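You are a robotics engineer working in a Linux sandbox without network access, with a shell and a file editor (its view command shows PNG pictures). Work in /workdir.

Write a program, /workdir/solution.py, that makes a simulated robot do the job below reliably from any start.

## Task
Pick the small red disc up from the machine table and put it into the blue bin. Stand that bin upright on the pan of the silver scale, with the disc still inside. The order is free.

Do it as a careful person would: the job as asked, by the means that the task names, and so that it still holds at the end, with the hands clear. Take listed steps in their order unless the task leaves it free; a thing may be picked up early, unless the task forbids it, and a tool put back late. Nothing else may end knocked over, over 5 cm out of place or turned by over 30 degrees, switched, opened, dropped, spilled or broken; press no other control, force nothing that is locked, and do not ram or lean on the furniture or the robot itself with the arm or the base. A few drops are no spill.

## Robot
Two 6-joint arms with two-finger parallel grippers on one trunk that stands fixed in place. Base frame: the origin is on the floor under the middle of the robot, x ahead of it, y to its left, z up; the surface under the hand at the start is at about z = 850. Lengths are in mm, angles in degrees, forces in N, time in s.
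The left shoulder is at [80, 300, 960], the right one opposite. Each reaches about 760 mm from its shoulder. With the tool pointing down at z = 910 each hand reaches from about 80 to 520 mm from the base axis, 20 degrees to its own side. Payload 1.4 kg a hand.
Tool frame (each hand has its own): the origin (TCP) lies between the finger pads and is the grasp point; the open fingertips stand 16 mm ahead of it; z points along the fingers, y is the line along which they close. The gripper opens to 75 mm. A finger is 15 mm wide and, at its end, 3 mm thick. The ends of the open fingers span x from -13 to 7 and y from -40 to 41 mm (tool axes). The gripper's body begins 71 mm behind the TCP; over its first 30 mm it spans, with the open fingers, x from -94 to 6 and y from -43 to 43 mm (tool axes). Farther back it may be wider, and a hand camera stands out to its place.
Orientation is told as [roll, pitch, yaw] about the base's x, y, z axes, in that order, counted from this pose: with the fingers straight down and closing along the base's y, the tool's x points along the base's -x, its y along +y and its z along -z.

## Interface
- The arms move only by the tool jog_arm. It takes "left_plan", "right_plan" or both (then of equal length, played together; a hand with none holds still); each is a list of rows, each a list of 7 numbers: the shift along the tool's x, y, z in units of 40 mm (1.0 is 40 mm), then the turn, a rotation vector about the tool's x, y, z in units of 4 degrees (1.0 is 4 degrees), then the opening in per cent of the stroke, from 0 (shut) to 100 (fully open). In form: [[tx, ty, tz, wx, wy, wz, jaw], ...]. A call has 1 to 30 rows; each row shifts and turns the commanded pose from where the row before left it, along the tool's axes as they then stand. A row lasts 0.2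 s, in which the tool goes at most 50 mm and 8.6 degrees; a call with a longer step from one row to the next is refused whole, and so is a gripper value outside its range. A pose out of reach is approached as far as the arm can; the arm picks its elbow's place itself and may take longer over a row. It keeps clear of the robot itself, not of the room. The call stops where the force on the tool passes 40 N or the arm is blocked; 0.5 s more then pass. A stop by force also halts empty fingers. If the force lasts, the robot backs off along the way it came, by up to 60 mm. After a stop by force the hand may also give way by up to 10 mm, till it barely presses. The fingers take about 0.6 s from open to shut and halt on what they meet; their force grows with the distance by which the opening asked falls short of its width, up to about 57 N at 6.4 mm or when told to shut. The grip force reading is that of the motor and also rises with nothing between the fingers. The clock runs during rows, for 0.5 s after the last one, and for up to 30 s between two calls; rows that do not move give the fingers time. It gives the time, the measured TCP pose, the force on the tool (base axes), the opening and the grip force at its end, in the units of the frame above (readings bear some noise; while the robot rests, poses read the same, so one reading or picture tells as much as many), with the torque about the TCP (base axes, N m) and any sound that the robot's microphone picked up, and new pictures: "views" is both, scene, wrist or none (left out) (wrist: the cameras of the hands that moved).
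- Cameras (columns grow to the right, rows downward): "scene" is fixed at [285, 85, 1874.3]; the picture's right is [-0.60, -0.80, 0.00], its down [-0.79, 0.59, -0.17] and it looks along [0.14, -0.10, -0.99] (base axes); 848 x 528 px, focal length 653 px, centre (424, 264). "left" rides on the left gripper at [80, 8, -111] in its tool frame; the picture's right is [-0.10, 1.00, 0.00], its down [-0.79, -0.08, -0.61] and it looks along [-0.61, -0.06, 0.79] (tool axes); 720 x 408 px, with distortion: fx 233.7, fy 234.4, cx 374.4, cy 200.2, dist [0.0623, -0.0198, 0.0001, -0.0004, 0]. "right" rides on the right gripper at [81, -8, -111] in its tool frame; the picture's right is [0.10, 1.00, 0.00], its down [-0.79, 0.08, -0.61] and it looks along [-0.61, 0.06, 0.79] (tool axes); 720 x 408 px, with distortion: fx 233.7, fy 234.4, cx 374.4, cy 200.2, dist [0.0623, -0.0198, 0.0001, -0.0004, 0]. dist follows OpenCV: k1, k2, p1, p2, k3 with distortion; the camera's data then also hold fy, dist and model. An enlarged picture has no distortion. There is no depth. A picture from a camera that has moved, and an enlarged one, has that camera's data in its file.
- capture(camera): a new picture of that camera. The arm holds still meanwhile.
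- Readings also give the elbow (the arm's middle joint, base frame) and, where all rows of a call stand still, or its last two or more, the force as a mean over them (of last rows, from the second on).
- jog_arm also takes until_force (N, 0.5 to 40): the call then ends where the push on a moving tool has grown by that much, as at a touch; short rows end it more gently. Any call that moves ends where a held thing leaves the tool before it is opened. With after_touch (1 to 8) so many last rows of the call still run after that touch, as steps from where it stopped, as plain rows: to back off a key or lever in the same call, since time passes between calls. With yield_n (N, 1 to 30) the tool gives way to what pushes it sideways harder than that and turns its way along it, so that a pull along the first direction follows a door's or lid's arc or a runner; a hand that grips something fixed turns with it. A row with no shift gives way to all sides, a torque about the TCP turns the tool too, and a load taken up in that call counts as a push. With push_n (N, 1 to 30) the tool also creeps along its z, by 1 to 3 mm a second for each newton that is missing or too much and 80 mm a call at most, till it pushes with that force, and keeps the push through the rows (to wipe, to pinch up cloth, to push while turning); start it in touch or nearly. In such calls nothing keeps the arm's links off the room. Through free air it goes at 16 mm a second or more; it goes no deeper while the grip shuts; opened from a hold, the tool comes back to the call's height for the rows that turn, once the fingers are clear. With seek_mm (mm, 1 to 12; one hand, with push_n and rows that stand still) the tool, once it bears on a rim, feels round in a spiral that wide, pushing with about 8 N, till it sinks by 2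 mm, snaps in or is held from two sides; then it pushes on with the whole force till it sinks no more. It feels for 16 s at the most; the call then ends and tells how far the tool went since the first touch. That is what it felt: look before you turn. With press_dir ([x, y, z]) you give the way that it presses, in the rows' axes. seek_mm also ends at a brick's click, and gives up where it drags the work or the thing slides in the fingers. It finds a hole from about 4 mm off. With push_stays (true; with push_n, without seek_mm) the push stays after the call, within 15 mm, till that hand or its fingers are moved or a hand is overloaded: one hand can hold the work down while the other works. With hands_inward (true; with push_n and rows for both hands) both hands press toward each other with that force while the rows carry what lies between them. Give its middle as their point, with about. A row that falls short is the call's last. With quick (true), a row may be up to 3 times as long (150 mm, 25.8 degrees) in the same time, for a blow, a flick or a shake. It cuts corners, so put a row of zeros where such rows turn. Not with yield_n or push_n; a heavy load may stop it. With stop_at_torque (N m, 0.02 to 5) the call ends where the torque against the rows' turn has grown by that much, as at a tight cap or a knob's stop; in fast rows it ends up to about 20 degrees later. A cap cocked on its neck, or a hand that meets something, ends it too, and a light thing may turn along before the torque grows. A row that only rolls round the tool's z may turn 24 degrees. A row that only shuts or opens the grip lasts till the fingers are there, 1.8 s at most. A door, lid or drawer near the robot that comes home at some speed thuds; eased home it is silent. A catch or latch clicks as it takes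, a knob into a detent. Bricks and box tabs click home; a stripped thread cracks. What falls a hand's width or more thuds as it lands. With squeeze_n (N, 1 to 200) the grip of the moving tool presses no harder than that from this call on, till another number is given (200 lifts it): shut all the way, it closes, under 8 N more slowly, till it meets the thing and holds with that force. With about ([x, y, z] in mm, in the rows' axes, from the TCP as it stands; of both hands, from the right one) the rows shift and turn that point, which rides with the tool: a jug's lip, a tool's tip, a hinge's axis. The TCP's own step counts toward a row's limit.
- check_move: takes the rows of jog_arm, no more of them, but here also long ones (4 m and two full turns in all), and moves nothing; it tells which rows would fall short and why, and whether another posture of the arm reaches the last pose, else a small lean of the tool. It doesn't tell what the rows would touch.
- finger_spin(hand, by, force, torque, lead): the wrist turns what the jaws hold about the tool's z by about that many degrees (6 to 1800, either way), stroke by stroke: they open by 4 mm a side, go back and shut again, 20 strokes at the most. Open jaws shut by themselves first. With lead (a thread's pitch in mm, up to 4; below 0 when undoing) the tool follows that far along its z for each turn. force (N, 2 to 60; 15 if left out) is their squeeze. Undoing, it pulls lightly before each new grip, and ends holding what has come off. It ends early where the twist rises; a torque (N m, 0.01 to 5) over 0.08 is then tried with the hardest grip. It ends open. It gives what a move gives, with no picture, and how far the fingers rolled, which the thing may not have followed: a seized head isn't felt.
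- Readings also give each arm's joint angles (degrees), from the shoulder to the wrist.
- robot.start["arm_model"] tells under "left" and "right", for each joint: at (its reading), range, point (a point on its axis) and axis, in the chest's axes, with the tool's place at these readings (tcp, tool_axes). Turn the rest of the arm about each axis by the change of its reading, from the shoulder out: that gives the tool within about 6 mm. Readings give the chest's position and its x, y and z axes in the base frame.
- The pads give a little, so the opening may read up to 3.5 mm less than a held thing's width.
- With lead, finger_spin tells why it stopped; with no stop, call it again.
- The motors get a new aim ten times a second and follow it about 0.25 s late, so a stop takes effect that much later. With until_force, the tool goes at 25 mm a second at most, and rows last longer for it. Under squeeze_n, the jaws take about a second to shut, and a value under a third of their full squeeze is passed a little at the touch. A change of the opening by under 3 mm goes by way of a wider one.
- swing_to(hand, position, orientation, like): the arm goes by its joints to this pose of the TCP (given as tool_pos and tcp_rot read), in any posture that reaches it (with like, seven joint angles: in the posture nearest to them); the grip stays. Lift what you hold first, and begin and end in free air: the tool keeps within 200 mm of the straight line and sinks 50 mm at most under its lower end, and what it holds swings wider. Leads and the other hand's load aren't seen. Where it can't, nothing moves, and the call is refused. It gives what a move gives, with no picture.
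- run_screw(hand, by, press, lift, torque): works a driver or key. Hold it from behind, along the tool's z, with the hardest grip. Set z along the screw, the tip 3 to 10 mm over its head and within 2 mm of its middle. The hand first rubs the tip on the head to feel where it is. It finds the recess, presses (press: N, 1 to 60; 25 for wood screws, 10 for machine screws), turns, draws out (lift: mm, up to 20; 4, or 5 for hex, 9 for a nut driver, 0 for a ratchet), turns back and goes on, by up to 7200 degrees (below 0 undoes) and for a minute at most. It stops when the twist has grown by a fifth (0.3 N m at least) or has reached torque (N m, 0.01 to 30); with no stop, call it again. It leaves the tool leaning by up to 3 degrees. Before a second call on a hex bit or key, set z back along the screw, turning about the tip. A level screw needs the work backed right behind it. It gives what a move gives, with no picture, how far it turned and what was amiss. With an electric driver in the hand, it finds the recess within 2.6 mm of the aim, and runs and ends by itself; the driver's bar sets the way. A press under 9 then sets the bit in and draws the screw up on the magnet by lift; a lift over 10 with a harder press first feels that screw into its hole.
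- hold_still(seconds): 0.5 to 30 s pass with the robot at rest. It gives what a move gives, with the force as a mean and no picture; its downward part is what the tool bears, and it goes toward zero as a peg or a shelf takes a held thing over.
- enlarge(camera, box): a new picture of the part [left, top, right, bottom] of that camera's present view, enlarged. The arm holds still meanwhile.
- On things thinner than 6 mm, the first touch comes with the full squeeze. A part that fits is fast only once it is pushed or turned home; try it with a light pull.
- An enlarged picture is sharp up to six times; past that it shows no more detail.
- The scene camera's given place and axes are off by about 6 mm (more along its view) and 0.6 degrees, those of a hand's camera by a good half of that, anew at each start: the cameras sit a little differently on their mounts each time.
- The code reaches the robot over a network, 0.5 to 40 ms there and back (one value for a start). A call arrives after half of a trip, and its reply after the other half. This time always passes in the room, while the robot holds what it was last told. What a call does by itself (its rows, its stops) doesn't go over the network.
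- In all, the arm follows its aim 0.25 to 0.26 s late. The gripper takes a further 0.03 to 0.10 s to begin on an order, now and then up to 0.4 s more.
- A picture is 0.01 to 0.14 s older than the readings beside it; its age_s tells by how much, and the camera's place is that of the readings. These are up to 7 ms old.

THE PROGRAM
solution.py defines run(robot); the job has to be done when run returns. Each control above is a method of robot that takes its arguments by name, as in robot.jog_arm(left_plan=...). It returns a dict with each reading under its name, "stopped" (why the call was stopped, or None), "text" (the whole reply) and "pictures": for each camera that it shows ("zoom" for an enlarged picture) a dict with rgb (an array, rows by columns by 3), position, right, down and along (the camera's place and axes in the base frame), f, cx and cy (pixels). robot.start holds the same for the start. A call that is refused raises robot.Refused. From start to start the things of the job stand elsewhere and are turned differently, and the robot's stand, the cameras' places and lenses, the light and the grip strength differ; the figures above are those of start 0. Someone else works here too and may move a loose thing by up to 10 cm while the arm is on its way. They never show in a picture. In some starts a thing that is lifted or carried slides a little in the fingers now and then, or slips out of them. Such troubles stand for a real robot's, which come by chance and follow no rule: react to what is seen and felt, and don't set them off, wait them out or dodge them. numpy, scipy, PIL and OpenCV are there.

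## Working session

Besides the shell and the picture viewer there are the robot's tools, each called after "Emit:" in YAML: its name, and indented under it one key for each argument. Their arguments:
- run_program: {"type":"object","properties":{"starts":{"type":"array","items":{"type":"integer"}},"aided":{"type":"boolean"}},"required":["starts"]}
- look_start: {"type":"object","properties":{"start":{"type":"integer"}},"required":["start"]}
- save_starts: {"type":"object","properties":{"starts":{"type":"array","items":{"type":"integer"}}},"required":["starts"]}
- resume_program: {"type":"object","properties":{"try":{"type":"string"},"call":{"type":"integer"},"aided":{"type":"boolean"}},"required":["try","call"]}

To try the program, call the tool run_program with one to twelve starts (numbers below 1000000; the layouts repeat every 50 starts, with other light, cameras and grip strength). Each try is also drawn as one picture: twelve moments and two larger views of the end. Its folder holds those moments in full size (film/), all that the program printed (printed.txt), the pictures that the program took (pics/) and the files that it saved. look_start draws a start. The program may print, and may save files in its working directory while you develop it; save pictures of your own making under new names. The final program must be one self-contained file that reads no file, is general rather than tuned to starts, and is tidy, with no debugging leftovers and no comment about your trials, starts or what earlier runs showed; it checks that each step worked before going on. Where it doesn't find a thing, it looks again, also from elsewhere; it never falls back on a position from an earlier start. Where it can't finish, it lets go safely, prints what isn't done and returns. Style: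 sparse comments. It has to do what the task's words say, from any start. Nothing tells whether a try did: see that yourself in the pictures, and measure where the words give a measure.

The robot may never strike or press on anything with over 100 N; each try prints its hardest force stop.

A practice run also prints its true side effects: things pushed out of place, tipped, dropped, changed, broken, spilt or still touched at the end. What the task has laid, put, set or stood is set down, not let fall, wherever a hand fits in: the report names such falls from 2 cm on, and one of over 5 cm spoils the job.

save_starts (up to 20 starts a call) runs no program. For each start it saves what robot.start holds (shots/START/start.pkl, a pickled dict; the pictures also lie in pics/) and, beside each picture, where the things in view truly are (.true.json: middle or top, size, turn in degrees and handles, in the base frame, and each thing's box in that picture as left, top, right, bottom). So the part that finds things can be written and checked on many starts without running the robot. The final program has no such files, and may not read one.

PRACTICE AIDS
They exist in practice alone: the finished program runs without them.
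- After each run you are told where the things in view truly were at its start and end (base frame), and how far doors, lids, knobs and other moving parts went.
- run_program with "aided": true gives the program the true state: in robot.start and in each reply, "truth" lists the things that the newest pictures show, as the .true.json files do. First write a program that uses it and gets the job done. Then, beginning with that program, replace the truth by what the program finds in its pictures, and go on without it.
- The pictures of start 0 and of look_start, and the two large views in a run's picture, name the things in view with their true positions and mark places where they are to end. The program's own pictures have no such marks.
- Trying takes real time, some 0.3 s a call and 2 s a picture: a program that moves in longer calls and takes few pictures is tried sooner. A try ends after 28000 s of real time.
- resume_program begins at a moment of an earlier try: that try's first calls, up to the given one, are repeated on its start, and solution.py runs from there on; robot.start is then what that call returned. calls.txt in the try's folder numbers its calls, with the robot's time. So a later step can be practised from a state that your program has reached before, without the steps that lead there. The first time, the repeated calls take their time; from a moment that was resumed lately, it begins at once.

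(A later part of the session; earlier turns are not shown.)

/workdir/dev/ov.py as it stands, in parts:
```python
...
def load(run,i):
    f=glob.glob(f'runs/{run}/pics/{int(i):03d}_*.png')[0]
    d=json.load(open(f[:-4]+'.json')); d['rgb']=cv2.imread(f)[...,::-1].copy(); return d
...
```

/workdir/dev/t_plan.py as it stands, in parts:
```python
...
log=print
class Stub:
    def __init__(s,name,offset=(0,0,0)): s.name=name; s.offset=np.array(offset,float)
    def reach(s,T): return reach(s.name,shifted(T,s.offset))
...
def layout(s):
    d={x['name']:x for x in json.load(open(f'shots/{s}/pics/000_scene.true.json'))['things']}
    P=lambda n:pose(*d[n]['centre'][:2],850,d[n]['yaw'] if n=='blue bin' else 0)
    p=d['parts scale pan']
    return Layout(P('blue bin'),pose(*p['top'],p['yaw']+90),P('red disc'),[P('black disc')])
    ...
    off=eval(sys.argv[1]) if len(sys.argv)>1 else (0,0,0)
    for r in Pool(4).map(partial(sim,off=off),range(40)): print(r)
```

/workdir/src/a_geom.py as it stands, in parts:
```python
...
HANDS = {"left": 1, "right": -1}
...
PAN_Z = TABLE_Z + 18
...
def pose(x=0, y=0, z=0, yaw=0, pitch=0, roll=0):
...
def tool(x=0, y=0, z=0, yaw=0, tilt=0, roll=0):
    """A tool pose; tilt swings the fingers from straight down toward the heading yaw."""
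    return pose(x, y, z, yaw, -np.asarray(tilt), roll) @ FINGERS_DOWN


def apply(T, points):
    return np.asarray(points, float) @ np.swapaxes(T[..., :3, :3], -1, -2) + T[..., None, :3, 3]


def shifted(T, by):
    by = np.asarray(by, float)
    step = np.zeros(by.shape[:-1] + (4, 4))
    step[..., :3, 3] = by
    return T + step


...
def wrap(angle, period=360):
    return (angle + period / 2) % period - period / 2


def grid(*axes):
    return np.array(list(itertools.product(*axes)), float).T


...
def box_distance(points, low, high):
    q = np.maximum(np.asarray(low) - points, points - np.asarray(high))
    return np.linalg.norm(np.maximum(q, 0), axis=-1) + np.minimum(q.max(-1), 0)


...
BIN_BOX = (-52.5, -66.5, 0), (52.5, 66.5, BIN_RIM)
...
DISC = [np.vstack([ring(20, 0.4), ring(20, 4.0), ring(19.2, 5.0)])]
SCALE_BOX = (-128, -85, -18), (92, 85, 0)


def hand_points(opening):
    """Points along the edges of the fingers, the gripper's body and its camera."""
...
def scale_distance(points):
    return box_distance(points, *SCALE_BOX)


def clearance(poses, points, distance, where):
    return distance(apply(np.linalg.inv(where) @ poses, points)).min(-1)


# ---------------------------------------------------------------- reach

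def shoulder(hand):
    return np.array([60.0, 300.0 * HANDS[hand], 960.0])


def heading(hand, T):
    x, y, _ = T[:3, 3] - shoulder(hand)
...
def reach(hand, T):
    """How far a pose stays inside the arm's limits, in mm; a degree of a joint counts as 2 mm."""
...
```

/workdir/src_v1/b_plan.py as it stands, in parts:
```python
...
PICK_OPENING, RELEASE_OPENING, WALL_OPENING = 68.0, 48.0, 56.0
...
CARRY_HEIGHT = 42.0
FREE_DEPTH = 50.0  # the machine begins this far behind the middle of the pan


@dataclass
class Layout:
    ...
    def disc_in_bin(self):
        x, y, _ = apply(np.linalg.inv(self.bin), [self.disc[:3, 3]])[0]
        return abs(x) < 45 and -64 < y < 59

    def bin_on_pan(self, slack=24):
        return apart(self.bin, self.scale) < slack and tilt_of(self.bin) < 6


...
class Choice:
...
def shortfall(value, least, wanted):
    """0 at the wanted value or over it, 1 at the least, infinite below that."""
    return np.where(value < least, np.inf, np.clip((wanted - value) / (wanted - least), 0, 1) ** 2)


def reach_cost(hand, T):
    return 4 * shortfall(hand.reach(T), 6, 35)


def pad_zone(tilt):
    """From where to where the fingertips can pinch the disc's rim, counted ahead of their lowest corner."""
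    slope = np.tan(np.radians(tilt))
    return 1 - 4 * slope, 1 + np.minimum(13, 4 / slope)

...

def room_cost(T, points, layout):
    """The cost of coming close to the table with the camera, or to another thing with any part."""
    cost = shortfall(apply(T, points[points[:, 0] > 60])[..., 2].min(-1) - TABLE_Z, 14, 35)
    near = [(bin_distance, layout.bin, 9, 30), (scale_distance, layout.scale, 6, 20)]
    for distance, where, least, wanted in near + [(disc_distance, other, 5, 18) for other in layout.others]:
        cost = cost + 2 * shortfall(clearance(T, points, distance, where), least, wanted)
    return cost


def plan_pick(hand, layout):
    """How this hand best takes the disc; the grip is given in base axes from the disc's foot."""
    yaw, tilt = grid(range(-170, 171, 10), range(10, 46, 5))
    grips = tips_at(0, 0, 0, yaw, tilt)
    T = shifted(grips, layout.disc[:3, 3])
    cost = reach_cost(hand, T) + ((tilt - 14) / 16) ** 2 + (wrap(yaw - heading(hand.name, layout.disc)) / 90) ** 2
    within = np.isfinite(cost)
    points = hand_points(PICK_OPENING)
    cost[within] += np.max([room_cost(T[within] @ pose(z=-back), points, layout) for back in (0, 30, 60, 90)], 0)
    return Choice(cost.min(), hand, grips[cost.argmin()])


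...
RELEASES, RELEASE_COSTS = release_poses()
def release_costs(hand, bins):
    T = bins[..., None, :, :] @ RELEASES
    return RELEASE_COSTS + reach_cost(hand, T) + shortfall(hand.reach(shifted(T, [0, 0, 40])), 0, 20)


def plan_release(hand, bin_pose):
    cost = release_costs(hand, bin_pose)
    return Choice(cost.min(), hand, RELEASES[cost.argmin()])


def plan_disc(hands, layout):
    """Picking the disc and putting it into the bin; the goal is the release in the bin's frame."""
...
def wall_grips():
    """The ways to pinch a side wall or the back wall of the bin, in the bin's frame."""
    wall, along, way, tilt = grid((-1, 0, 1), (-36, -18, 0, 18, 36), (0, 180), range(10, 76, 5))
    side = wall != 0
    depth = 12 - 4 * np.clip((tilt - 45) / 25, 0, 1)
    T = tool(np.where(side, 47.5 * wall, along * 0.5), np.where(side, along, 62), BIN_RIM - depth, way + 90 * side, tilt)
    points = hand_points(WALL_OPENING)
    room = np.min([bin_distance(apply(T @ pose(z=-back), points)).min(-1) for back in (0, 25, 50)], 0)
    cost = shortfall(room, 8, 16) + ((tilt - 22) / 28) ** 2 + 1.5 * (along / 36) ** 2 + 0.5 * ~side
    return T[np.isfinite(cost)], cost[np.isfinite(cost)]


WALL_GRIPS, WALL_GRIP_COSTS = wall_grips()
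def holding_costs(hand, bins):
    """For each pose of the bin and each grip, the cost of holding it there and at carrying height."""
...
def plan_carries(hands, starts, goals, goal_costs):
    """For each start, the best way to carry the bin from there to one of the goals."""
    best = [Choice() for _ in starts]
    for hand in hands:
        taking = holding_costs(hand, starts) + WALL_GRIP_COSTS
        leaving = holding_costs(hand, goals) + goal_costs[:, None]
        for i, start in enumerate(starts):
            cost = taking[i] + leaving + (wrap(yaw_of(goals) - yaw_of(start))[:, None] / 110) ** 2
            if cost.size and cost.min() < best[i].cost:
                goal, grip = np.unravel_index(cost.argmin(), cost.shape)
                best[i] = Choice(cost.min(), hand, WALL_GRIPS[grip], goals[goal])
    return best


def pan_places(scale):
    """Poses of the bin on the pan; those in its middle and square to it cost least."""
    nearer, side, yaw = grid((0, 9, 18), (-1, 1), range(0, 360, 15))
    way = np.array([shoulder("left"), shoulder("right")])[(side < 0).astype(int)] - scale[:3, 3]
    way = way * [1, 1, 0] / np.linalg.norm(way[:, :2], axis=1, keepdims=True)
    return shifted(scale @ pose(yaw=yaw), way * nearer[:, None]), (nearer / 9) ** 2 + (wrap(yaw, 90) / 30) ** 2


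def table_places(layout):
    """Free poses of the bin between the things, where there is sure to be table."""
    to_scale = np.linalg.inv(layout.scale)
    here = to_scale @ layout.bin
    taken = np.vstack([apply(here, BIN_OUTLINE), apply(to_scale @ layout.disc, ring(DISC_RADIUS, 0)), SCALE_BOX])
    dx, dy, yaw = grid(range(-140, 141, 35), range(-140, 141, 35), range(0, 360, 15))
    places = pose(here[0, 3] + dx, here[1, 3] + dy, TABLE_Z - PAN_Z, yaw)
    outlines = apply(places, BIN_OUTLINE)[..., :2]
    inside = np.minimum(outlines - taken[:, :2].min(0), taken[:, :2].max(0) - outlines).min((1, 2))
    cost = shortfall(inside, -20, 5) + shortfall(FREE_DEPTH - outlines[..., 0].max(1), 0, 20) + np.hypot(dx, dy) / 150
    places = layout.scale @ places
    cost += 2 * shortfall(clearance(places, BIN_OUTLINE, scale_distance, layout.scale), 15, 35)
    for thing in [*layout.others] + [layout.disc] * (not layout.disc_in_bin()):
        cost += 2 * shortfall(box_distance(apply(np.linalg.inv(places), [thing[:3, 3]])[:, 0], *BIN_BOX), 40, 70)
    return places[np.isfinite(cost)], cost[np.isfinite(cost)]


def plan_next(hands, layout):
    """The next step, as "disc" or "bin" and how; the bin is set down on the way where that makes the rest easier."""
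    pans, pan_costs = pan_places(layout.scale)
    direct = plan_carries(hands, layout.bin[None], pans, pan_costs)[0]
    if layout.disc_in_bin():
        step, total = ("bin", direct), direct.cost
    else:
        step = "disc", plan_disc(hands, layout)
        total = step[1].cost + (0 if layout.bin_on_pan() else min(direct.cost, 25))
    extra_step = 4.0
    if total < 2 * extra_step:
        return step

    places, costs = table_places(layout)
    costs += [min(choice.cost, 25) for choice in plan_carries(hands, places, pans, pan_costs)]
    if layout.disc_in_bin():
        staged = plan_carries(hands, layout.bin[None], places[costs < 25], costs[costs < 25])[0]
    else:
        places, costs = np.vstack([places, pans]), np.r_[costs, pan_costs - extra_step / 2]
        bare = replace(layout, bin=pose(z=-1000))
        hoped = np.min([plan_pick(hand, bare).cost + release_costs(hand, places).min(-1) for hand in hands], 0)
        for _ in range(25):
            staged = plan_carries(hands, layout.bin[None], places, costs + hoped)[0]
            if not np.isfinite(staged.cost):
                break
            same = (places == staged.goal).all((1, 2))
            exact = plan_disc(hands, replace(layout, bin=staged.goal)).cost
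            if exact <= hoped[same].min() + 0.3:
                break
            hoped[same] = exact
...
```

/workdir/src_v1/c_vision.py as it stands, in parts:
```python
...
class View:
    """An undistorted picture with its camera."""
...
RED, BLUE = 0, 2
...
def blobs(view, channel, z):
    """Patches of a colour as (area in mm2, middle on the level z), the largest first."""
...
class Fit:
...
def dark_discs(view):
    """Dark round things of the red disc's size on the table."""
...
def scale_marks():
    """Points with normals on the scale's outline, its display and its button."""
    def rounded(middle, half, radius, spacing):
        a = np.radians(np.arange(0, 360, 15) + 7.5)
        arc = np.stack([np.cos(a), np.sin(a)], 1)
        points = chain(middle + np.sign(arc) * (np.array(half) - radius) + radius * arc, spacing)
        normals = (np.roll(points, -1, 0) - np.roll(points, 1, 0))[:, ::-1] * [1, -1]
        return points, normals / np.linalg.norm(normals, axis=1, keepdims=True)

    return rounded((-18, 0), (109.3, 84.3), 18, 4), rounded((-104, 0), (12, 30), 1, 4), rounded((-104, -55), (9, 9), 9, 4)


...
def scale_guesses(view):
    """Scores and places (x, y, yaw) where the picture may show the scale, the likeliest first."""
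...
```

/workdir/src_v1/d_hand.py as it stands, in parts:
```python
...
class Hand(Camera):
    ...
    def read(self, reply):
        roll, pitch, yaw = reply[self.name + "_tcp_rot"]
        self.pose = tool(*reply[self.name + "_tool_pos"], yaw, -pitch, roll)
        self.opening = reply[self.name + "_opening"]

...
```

View /workdir/shots/5/pics/000_scene.png

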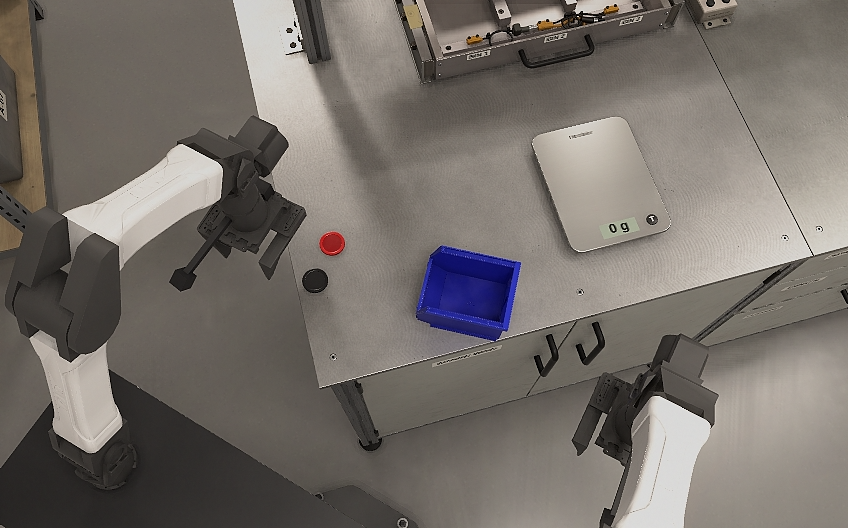

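```bash
cd /workdir; cat > /tmp/r.py <<'E'
exec(open('src/a_geom.py').read())
for t in range(45,91,5):
    out=[]
    for z in (918,936,948,960):
        R=np.arange(500,800.); m=reach('right',tool(60+R,-300,z,0,t))
        out.append([int(R[m>k].max()) if (m>k).any() else None for k in (0,6,20)])
    cam=apply(tool(0,0,0,0,t),[(102,0,-104),(102,0,-134)])
    print(t,out,'cam',cam[:,[0,2]].round(), 'finger',apply(tool(0,0,0,0,t),[(7,0,16),(7,0,-64),(8,0,-116)])[:,[0,2]].round().tolist())
E
python /tmp/r.py; cat > dev/t_scale2.py <<'E'
exec(open('src/a_geom.py').read()+open('src/c_vision.py').read())
import json,pickle,sys
def one(s):
    st=pickle.load(open(f'shots/{s}/start.pkl','rb')); v=View(st['pictures']['scene'])
    t={x['name']:x for x in json.load(open(f'shots/{s}/pics/000_scene.true.json'))['things']}
    p=t['parts scale pan']; g=scale_guesses(v)
    e=g[0][1]-[*p['top'][:2],p['yaw']+90]
    other=max([f[0] for f in g if np.linalg.norm(f[1][:2]-g[0][1][:2])>15 or abs(wrap(f[1][2]-g[0][1][2]))>10],default=0)
    bb=blobs(v,BLUE,892); rr=[b for b in blobs(v,RED,854) if 40<b[0]<3000]
    dd=dark_discs(v); k=t.get('black disc')
    ok=k and [np.linalg.norm(d[:2,3]-k['centre'][:2])<25 for d in dd]
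    return f"{s} score {g[0][0]:.2f} next {other:.2f} err {e[0]:.0f} {e[1]:.0f} {wrap(e[2]):.0f} blue {[int(b[0]) for b in bb if b[0]>1000]} red {[(int(b[0]),*b[1][:2].astype(int).tolist()) for b in rr]} dark {[int(o) for o in ok] if ok is not None else len(dd)}"
from multiprocessing import Pool
for r in Pool(2).map(one,range(int(sys.argv[1]),int(sys.argv[2]))): print(r)
E
python dev/t_scale2.py 50 90
```

```text
45 [[649, 643, 628], [643, 637, 622], [639, 632, 617], [634, 627, 612]] cam [[-146.    1.]
 [-167.   23.]] finger [[6.0, -16.0], [-50.0, 40.0], [-88.0, 76.0]]
50 [[670, 664, 649], [665, 658, 644], [661, 654, 639], [656, 650, 634]] cam [[-145.  -11.]
 [-168.    8.]] finger [[8.0, -16.0], [-54.0, 36.0], [-94.0, 68.0]]
55 [[690, 684, 669], [685, 679, 664], [681, 675, 660], [677, 671, 656]] cam [[-144.  -24.]
 [-168.   -7.]] finger [[9.0, -15.0], [-56.0, 31.0], [-100.0, 60.0]]
60 [[709, 702, 688], [704, 698, 683], [701, 694, 680], [697, 691, 676]] cam [[-141.  -36.]
 [-167.  -21.]] finger [[10.0, -14.0], [-59.0, 26.0], [-104.0, 51.0]]
65 [[725, 719, 705], [721, 715, 701], [718, 712, 698], [715, 709, 694]] cam [[-137.  -48.]
 [-165.  -36.]] finger [[12.0, -13.0], [-61.0, 21.0], [-109.0, 42.0]]
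70 [[740, 734, 720], [737, 731, 716], [734, 728, 714], [731, 725, 711]] cam [[-133.  -60.]
 [-161.  -50.]] finger [[13.0, -12.0], [-63.0, 15.0], [-112.0, 32.0]]
75 [[753, 747, 732], [750, 744, 730], [748, 742, 728], [746, 740, 725]] cam [[-127.  -72.]
 [-156.  -64.]] finger [[14.0, -11.0], [-64.0, 10.0], [-114.0, 22.0]]
80 [[763, 757, 743], [761, 755, 741], [760, 753, 739], [758, 752, 737]] cam [[-120.  -82.]
 [-150.  -77.]] finger [[15.0, -10.0], [-64.0, 4.0], [-116.0, 12.0]]
85 [[771, 765, 751], [770, 764, 750], [769, 763, 748], [767, 761, 747]] cam [[-112.  -93.]
 [-142.  -90.]] finger [[15.0, -8.0], [-64.0, -1.0], [-116.0, 2.0]]
90 [[776, 770, 756], [776, 770, 756], [775, 769, 755], [774, 768, 754]] cam [[-104. -102.]
 [-134. -102.]] finger [[16.0, -7.0], [-64.0, -7.0], [-116.0, -8.0]]
50 score 0.33 next 0.22 err -9 -4 1 blue [14558] red [(1193, 499, 219)] dark [0, 1]
51 score 0.55 next 0.35 err 5 -4 0 blue [13669] red [(1288, 493, 170)] dark [0]
52 score 0.48 next 0.32 err -5 -2 0 blue [16103] red [(1255, 470, 222)] dark [0, 0]
53 score 0.49 next 0.28 err -9 2 -0 blue [13491] red [(1281, 626, 147)] dark [1]
54 score 0.38 next 0.26 err 2 -3 -1 blue [16537] red [(1221, 386, 118)] dark [1]
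55 score 0.51 next 0.32 err -12 5 1 blue [14453] red [(1195, 490, 218)] dark [0, 1]
56 score 0.31 next 0.20 err 4 1 -1 blue [15163] red [(1194, 503, -40)] dark [1]
57 score 0.55 next 0.34 err -5 2 0 blue [15344] red [(1312, 575, 241)] dark [0, 0, 1]
58 score 0.19 next 0.17 err 5 221 -122 blue [14955] red [(1064, 365, 19)] dark [1]
59 score 0.41 next 0.28 err -11 8 1 blue [16122] red [(1203, 446, 179)] dark [0, 1]
60 score 0.49 next 0.33 err 8 0 -0 blue [13765] red [(1230, 472, 242)] dark [0, 1]
61 score 0.55 next 0.37 err 1 -7 0 blue [13841] red [(1256, 394, 174)] dark [0, 0]
62 score 0.32 next 0.22 err -4 -9 -1 blue [13798] red [(1228, 582, 229)] dark [1]
63 score 0.54 next 0.35 err 3 0 0 blue [16190] red [(1302, 527, 127)] dark [0, 0, 1]
64 score 0.53 next 0.30 err -10 -1 0 blue [14889] red [(1216, 461, 203)] dark [0]
65 score 0.41 next 0.30 err -1 5 -1 blue [15672] red [(1247, 472, 144)] dark [0, 0, 1]
66 score 0.33 next 0.22 err 5 29 1 blue [15855] red [(1298, 586, 147)] dark [0, 1]
67 score 0.53 next 0.30 err -0 4 -0 blue [16663] red [(1259, 457, 251)] dark [0]
68 score 0.42 next 0.21 err -4 -12 -1 blue [15838] red [(1207, 524, 102)] dark [1]
69 score 0.55 next 0.36 err -8 -6 0 blue [15705] red [(1274, 634, 194)] dark [0, 0, 0, 0, 1]
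70 score 0.21 next 0.19 err -150 168 -148 blue [16666] red [(1204, 507, 96)] dark [0, 1, 0]
71 score 0.30 next 0.21 err 1 8 -0 blue [16624] red [(1228, 447, 210)] dark [0]
72 score 0.44 next 0.29 err -1 -6 -0 blue [15868] red [(1285, 560, 281)] dark []
73 score 0.50 next 0.35 err -5 4 1 blue [15896] red [(1006, 490, 238)] dark [0]
74 score 0.55 next 0.34 err -1 0 0 blue [14425] red [(1244, 454, 174)] dark [0]
75 score 0.56 next 0.38 err -10 5 1 blue [15576] red [(1255, 527, 125)] dark [1]
76 score 0.50 next 0.35 err 2 4 0 blue [14202] red [(1236, 593, 123)] dark [1]
77 score 0.30 next 0.21 err 8 -3 -1 blue [13453] red [(1179, 443, 155)] dark [0, 0]
78 score 0.53 next 0.32 err 3 9 1 blue [17200] red [(1278, 476, 321)] dark [0, 0]
79 score 0.43 next 0.25 err -9 -13 1 blue [14283] red [(1253, 535, 326)] dark [1]
80 score 0.63 next 0.41 err -1 -3 -0 blue [13802] red [(1240, 477, 243)] dark [0]
81 score 0.36 next 0.27 err 1 5 -0 blue [16056] red [(1178, 458, 228)] dark [0, 1]
82 score 0.21 next 0.16 err 8 218 -73 blue [14720] red [(1193, 485, 11)] dark [0, 0, 0, 1]
83 score 0.51 next 0.38 err -10 2 1 blue [14682] red [(1297, 527, 199)] dark [0]
84 score 0.28 next 0.21 err 25 -10 0 blue [12907] red [(1247, 569, 11)] dark [0, 1]
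85 score 0.55 next 0.36 err -5 -6 0 blue [13767] red [(1253, 540, 192)] dark [0, 0, 1]
86 score 0.50 next 0.30 err 1 -5 -0 blue [13642] red [(1208, 632, 123)] dark [0, 1]
87 score 0.19 next 0.19 err 126 233 -14 blue [14821] red [(1275, 478, 210)] dark [1]
88 score 0.33 next 0.22 err -10 15 -0 blue [14813] red [(1189, 579, 57)] dark [1]
89 score 0.22 next 0.21 err 33 238 -94 blue [16500] red [(1162, 415, -100)] dark [1]
```

```bash
cd /workdir; cat > dev/ed.py <<'E'
def sub(path, old, new):
    s=open(path).read()
    assert s.count(old)==1, (path, old[:60], s.count(old))
    open(path,'w').write(s.replace(old,new))
def between(path, a, b, new):
    s=open(path).read(); assert s.count(a)==1,(path,a,s.count(a)); i=s.index(a); j=s.index(b,i) if b else len(s)
    open(path,'w').write(s[:i]+new+s[j:])
A,B,C,D,E=['src/'+n+'.py' for n in ('a_geom','b_plan','c_vision','d_hand','e_job')]
E
python - <<'X'
exec(open('dev/ed.py').read())
sub(A,'''SCALE_BOX = (-128, -85, -18), (92, 85, 0)
''','''SCALE_BOX = (-128, -85, -18), (92, 85, 0)
TARE_BUTTON = (-104, -55, 0)
''')
sub(A,'''def clearance(poses, points, distance, where):
    return distance(apply(np.linalg.inv(where) @ poses, points)).min(-1)
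''','''def clearance(poses, points, distance, where):
    return distance(apply(np.linalg.inv(where) @ poses, points)).min(-1)


def gap_to(bins, point):
    return box_distance(apply(np.linalg.inv(bins), [point])[..., 0, :], *BIN_BOX)


def on_scale(scale, points):
    return scale_distance(apply(np.linalg.inv(scale), points) * [1, 1, 0]) <= 0
''')
sub(C,'''    return rounded((-18, 0), (109.3, 84.3), 18, 4), rounded((-104, 0), (12, 30), 1, 4), rounded((-104, -55), (9, 9), 9, 4)''',
'''    return rounded((-18, 0), (109.3, 84.3), 18, 4), rounded((-104, 0), (12, 30), 1, 4), rounded(TARE_BUTTON[:2], (9, 9), 9, 4)''')
sub(B,'''FREE_DEPTH = 50.0  # the machine begins this far behind the middle of the pan
''','''FREE_DEPTH = 50.0  # the machine begins this far behind the middle of the pan
EXTRA_STEP_COST, DEAD_END_COST = 4.0, 60.0
''')
sub(B,'''    def bin_on_pan(self, slack=24):''','''    def bin_on_pan(self, slack=22):''')
sub(B,'''    return 4 * shortfall(hand.reach(T), 6, 35)
''','''    return 4 * shortfall(hand.reach(T), 6, 35)


def failure_cost(hand, T):
    """Makes an attitude of the hand dearer for each time that it has failed."""
    return sum(0.7 * ((T[..., :3, :3] * failed[:3, :3]).sum((-2, -1)) > 2.9) for failed in hand.failures)
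''')
between(B,'def room_cost(','def plan_pick(','''def room_cost(T, points, layout):
    """The cost of coming close to the table with the camera, or to another thing with any part."""
    cost = shortfall(apply(T, points[points[:, 0] > 60])[..., 2].min(-1) - layout.disc[2, 3], 14, 35)
    near = [(bin_distance, layout.bin, 9, 30)] + [(disc_distance, other, 5, 18) for other in layout.others]
    if layout.disc[2, 3] < PAN_Z:
        near.append((scale_distance, layout.scale, 6, 20))
    for distance, where, least, wanted in near:
        cost = cost + 2 * shortfall(clearance(T, points, distance, where), least, wanted)
    return cost


''')
sub(B,'''    within = np.isfinite(cost)
    points = hand_points(PICK_OPENING)
''','''    line_of_sight = np.linspace((80, 0, -111), (7, 0, 16), 16)
    cost += 2 * shortfall(clearance(T, line_of_sight, bin_distance, layout.bin), 10, 26) + failure_cost(hand, T)
    within = np.isfinite(cost)
    points = hand_points(PICK_OPENING)
''')
sub(B,'''    cost = release_costs(hand, bin_pose)
''','''    cost = release_costs(hand, bin_pose) + failure_cost(hand, bin_pose @ RELEASES)
''')
sub(B,'(-36, -18, 0, 18, 36), (0, 180), range(10, 76, 5))','(-44, -32, -16, 0, 16, 32), (0, 180), range(10, 76, 5))')
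sub(B,'depth = 12 - 4 * np.clip((tilt - 45) / 25, 0, 1)','depth = np.interp(tilt, (35, 65), (26, 8))')
sub(B,'''        taking = holding_costs(hand, starts) + WALL_GRIP_COSTS
''','''        taking = holding_costs(hand, starts) + WALL_GRIP_COSTS + failure_cost(hand, starts[:, None] @ WALL_GRIPS)
''')
between(B,'def pan_places(','def table_places(','''def pan_places(scale):
    """Poses of the bin on the pan; those in its middle and square to it cost least."""
    nearer, side, yaw = grid((0, 8, 16, 26, 38), (0, 1), range(0, 360, 15))
    way = np.array([shoulder(name) for name in HANDS])[side.astype(int)] - scale[:3, 3]
    way = way * [1, 1, 0] / np.linalg.norm(way[:, :2], axis=1, keepdims=True)
    places = shifted(scale @ pose(yaw=yaw), way * nearer[:, None])
    button = shortfall(gap_to(places, apply(scale, [TARE_BUTTON])[0]), 12, 30)
    return places, (nearer / 8) ** 2 + (wrap(yaw, 90) / 30) ** 2 + 2 * button


''')
sub(B,'shortfall(box_distance(apply(np.linalg.inv(places), [thing[:3, 3]])[:, 0], *BIN_BOX), 40, 70)','shortfall(gap_to(places, thing[:3, 3]), 40, 70)')
between(B,'def plan_next(',None,'''def plan_next(hands, layout):
    """The next step, as "disc" or "bin" and how; the bin is set down on the way where that makes the rest easier."""
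    pans, pan_costs = pan_places(layout.scale)
    direct = plan_carries(hands, layout.bin[None], pans, pan_costs)[0]
    if layout.disc_in_bin():
        step, total = ("bin", direct), direct.cost
    else:
        step = "disc", plan_disc(hands, layout)
        total = step[1].cost + (0 if layout.bin_on_pan() else min(direct.cost, DEAD_END_COST))
    if total < 2 * EXTRA_STEP_COST:
        return step

    places, costs = table_places(layout)
    costs += [choice.cost for choice in plan_carries(hands, places, pans, pan_costs)]
    if layout.disc_in_bin():
        staged = plan_carries(hands, layout.bin[None], places, costs)[0]
    else:
        costs = np.r_[np.minimum(costs, DEAD_END_COST), pan_costs - EXTRA_STEP_COST / 2]
        staged = plan_room_for_disc(hands, layout, np.vstack([places, pans]), costs)
    log("   direct %.1f staged %.1f" % (total, staged.cost))
    return ("bin", staged) if staged.cost + EXTRA_STEP_COST < total else step
''')
sub(B,'def plan_next(','''def plan_room_for_disc(hands, layout, places, costs):
    """The best of the places for the bin, with the cost of then putting the disc into it."""
    bare = replace(layout, bin=pose(z=-1000))
    hoped = np.min([plan_pick(hand, bare).cost + release_costs(hand, places).min(-1) for hand in hands], 0)
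    for _ in range(25):
        staged = plan_carries(hands, layout.bin[None], places, costs + hoped)[0]
        if not np.isfinite(staged.cost):
            break
        same = (places == staged.goal).all((1, 2))
        exact = plan_disc(hands, replace(layout, bin=staged.goal)).cost
        if exact <= hoped[same].min() + 0.3:
            return staged
        hoped[same] = exact
    return Choice()


def plan_next(''')
sub('dev/t_plan.py','s.offset=np.array(offset,float)','s.offset=np.array(offset,float); s.failures=[]')
sub('dev/t_plan.py','Pool(4).map(partial(sim,off=off),range(40))','Pool(2).map(partial(sim,off=off),eval(sys.argv[2]) if len(sys.argv)>2 else range(40),1)')
X
python dev/t_plan.py
```

```text
0 4.6s direct inf staged 0.8 | bin l y-67 t30 r-0 [-48   0] d35 turn-23 m59  | disc l y-10 t15 r0 -> y0 t30 r0 m34 | bin r y90 t20 r0 [-48   0] d210 turn0 m41 PAN0
1 4.5s direct 10.6 staged 0.9 | bin l y-39 t30 r0 [48  0] d0 turn54 m66  | disc l y10 t15 r-0 -> y-75 t30 r0 m31 | bin r y15 t30 r0 [-48   0] d205 turn-15 m40 PAN0
2 0.7s disc l y-80 t25 r0 -> y-101 t30 r0 m49 | bin r y-11 t45 r0 [48  0] d263 turn11 m107 PAN0
3 0.6s disc l y-20 t35 r-0 -> y-1 t30 r-8 m30 | bin r y89 t40 r-0 [-48   0] d243 turn-74 m31 PAN0
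4 0.7s disc r y50 t20 r0 -> y-3 t30 r-0 m57 | bin r y87 t20 r0 [48  0] d224 turn3 m38 PAN0
5 9.3s direct 61.5 staged 19.1 | bin l y-73 t30 r-0 [48  0] d70 turn58 m74  | direct 18.2 staged 18.2 | disc l y-10 t15 r0 -> y-105 t30 r0 m53 | direct 17.8 staged 17.8 | bin r y-15 t65 r0 [-48 -44] d347 turn45 m17 PAN26 | direct 8.8 staged inf | bin r y30 t75 r0 [-48 -44] d26 turn0 m20 PAN0
6 0.6s disc r y-20 t25 r0 -> y-11 t30 r0 m105 | bin r y79 t20 r-0 [-48   0] d193 turn-4 m42 PAN0
7 0.6s disc l y-10 t20 r0 -> y-103 t30 r0 m30 | bin r y-13 t45 r0 [48  0] d275 turn13 m40 PAN0
8 0.7s disc r y50 t15 r0 -> y-32 t30 r8 m30 | bin r y58 t25 r0 [48  0] d267 turn17 m51 PAN0
9 0.7s disc l y-10 t15 r0 -> y28 t30 r-8 m27 | bin r y28 t40 r0 [-8 62] d253 turn-28 m67 PAN0
10 2.5s direct inf staged 1.9 | bin l y-5 t40 r-0 [48  0] d78 turn20 m104  | disc l y-10 t15 r0 -> y-75 t30 r0 m39 | bin r y15 t35 r0 [-48   0] d220 turn-15 m44 PAN0
11 0.7s disc l y0 t15 r0 -> y-83 t30 r0 m69 | bin r y7 t25 r0 [-48   0] d215 turn-7 m52 PAN0
12 0.7s disc l y-10 t20 r0 -> y35 t30 r-8 m33 | bin r y35 t35 r-0 [-8 62] d236 turn-35 m91 PAN0
13 5.5s direct inf staged 7.5 | bin l y-0 t50 r0 [-48 -16] d70 turn15 m74  | disc l y-70 t20 r0 -> y-75 t30 r16 m21 | bin r y15 t45 r0 [48  0] d227 turn-15 m44 PAN0
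14 0.9s disc l y-10 t15 r0 -> y30 t30 r0 m69 | bin r y120 t30 r-0 [48  0] d204 turn-30 m52 PAN0
15 0.9s disc l y-70 t25 r0 -> y-61 t30 r0 m77 | bin r y29 t30 r-0 [48  0] d254 turn-29 m41 PAN0
16 0.9s disc l y-50 t30 r0 -> y1 t30 r-0 m72 | bin r y1 t30 r-0 [ 0 62] d317 turn-1 m31 PAN0
17 1.1s disc l y-10 t15 r0 -> y-74 t30 r0 m41 | bin r y16 t45 r0 [48  0] d244 turn-16 m122 PAN0
18 1.0s disc r y40 t40 r-0 -> y-5 t30 r0 m97 | bin r y85 t20 r0 [48  0] d186 turn-10 m37 PAN0
19 0.9s disc l y-20 t35 r-0 -> y34 t30 r0 m29 | bin r y34 t50 r0 [ 8 62] d277 turn-19 m40 PAN0
20 1.2s disc l y-20 t15 r0 -> y32 t25 r-16 m42 | bin r y-58 t20 r0 [48  0] d224 turn-17 m50 PAN0
21 1.0s disc l y-40 t15 r0 -> y36 t30 r-8 m31 | bin r y36 t35 r0 [-8 62] d231 turn-36 m119 PAN0
22 1.0s disc l y0 t15 r0 -> y-74 t30 r16 m26 | bin r y16 t45 r0 [48  0] d208 turn-16 m130 PAN0
23 1.0s disc l y-10 t15 r0 -> y-11 t30 r0 m71 | bin r y79 t45 r0 [48  0] d201 turn-4 m34 PAN0
24 4.2s direct inf staged 2.4 | bin l y36 t45 r0 [48  0] d70 turn-6 m80  | disc l y30 t15 r0 -> y-60 t30 r0 m51 | bin r y30 t35 r0 [-48   0] d209 turn-30 m88 PAN0
25 1.4s disc r y40 t45 r0 -> y-68 t25 r16 m42 | bin r y22 t45 r0 [-48   0] d229 turn-22 m37 PAN0
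26 4.7s direct inf staged 8.8 | bin r y-0 t50 r0 [48  0] d35 turn90 m64  | disc l y-50 t30 r0 -> y-0 t30 r-16 m35 | bin r y90 t45 r0 [48  0] d212 turn-75 m40 PAN0
27 1.0s disc l y-90 t25 r0 -> y-88 t30 r0 m85 | bin r y2 t20 r-0 [-48   0] d263 turn-2 m84 PAN0
28 1.0s disc l y0 t15 r0 -> y51 t30 r0 m85 | bin l y-39 t35 r0 [-48   0] d248 turn39 m47 PAN0
29 1.1s disc l y0 t15 r0 -> y-87 t30 r-0 m75 | bin r y3 t20 r-0 [48  0] d176 turn-3 m66 PAN0
30 1.0s disc l y-10 t15 r0 -> y12 t30 r0 m109 | bin r y102 t35 r-0 [48  0] d242 turn-12 m42 PAN0
31 0.9s disc r y50 t45 r0 -> y51 t30 r0 m43 | bin r y-39 t35 r0 [-48   0] d219 turn39 m50 PAN0
32 1.0s disc r y-30 t40 r-0 -> y17 t30 r-0 m75 | bin r y17 t25 r0 [ 0 62] d186 turn-17 m52 PAN0
33 5.6s direct inf staged 3.9 | bin l y13 t35 r0 [48  0] d35 turn17 m38  | disc l y20 t15 r-0 -> y-60 t30 r8 m25 | bin r y30 t45 r0 [-48   0] d234 turn-30 m26 PAN0
34 1.1s disc l y-30 t30 r-0 -> y-136 t25 r16 m58 | bin r y-46 t20 r0 [48  0] d246 turn46 m75 PAN0
35 1.0s disc l y-10 t15 r0 -> y-87 t30 r8 m17 | bin r y3 t45 r0 [-48   0] d269 turn-3 m42 PAN0
36 1.4s disc l y-30 t35 r0 -> y-42 t30 r0 m79 | bin r y48 t35 r0 [-48   0] d249 turn-48 m48 PAN0
37 2.1s disc l y-10 t15 r0 -> y-18 t30 r0 m30 | bin r y72 t20 r0 [-48   0] d229 turn18 m50 PAN0
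38 1.2s disc r y30 t40 r0 -> y76 t20 r-8 m31 | bin r y-14 t25 r0 [-48   0] d235 turn14 m34 PAN0
39 1.1s disc r y0 t30 r0 -> y-4 t30 r0 m85 | bin r y-4 t25 r-0 [ 0 62] d294 turn4 m67 PAN0
```

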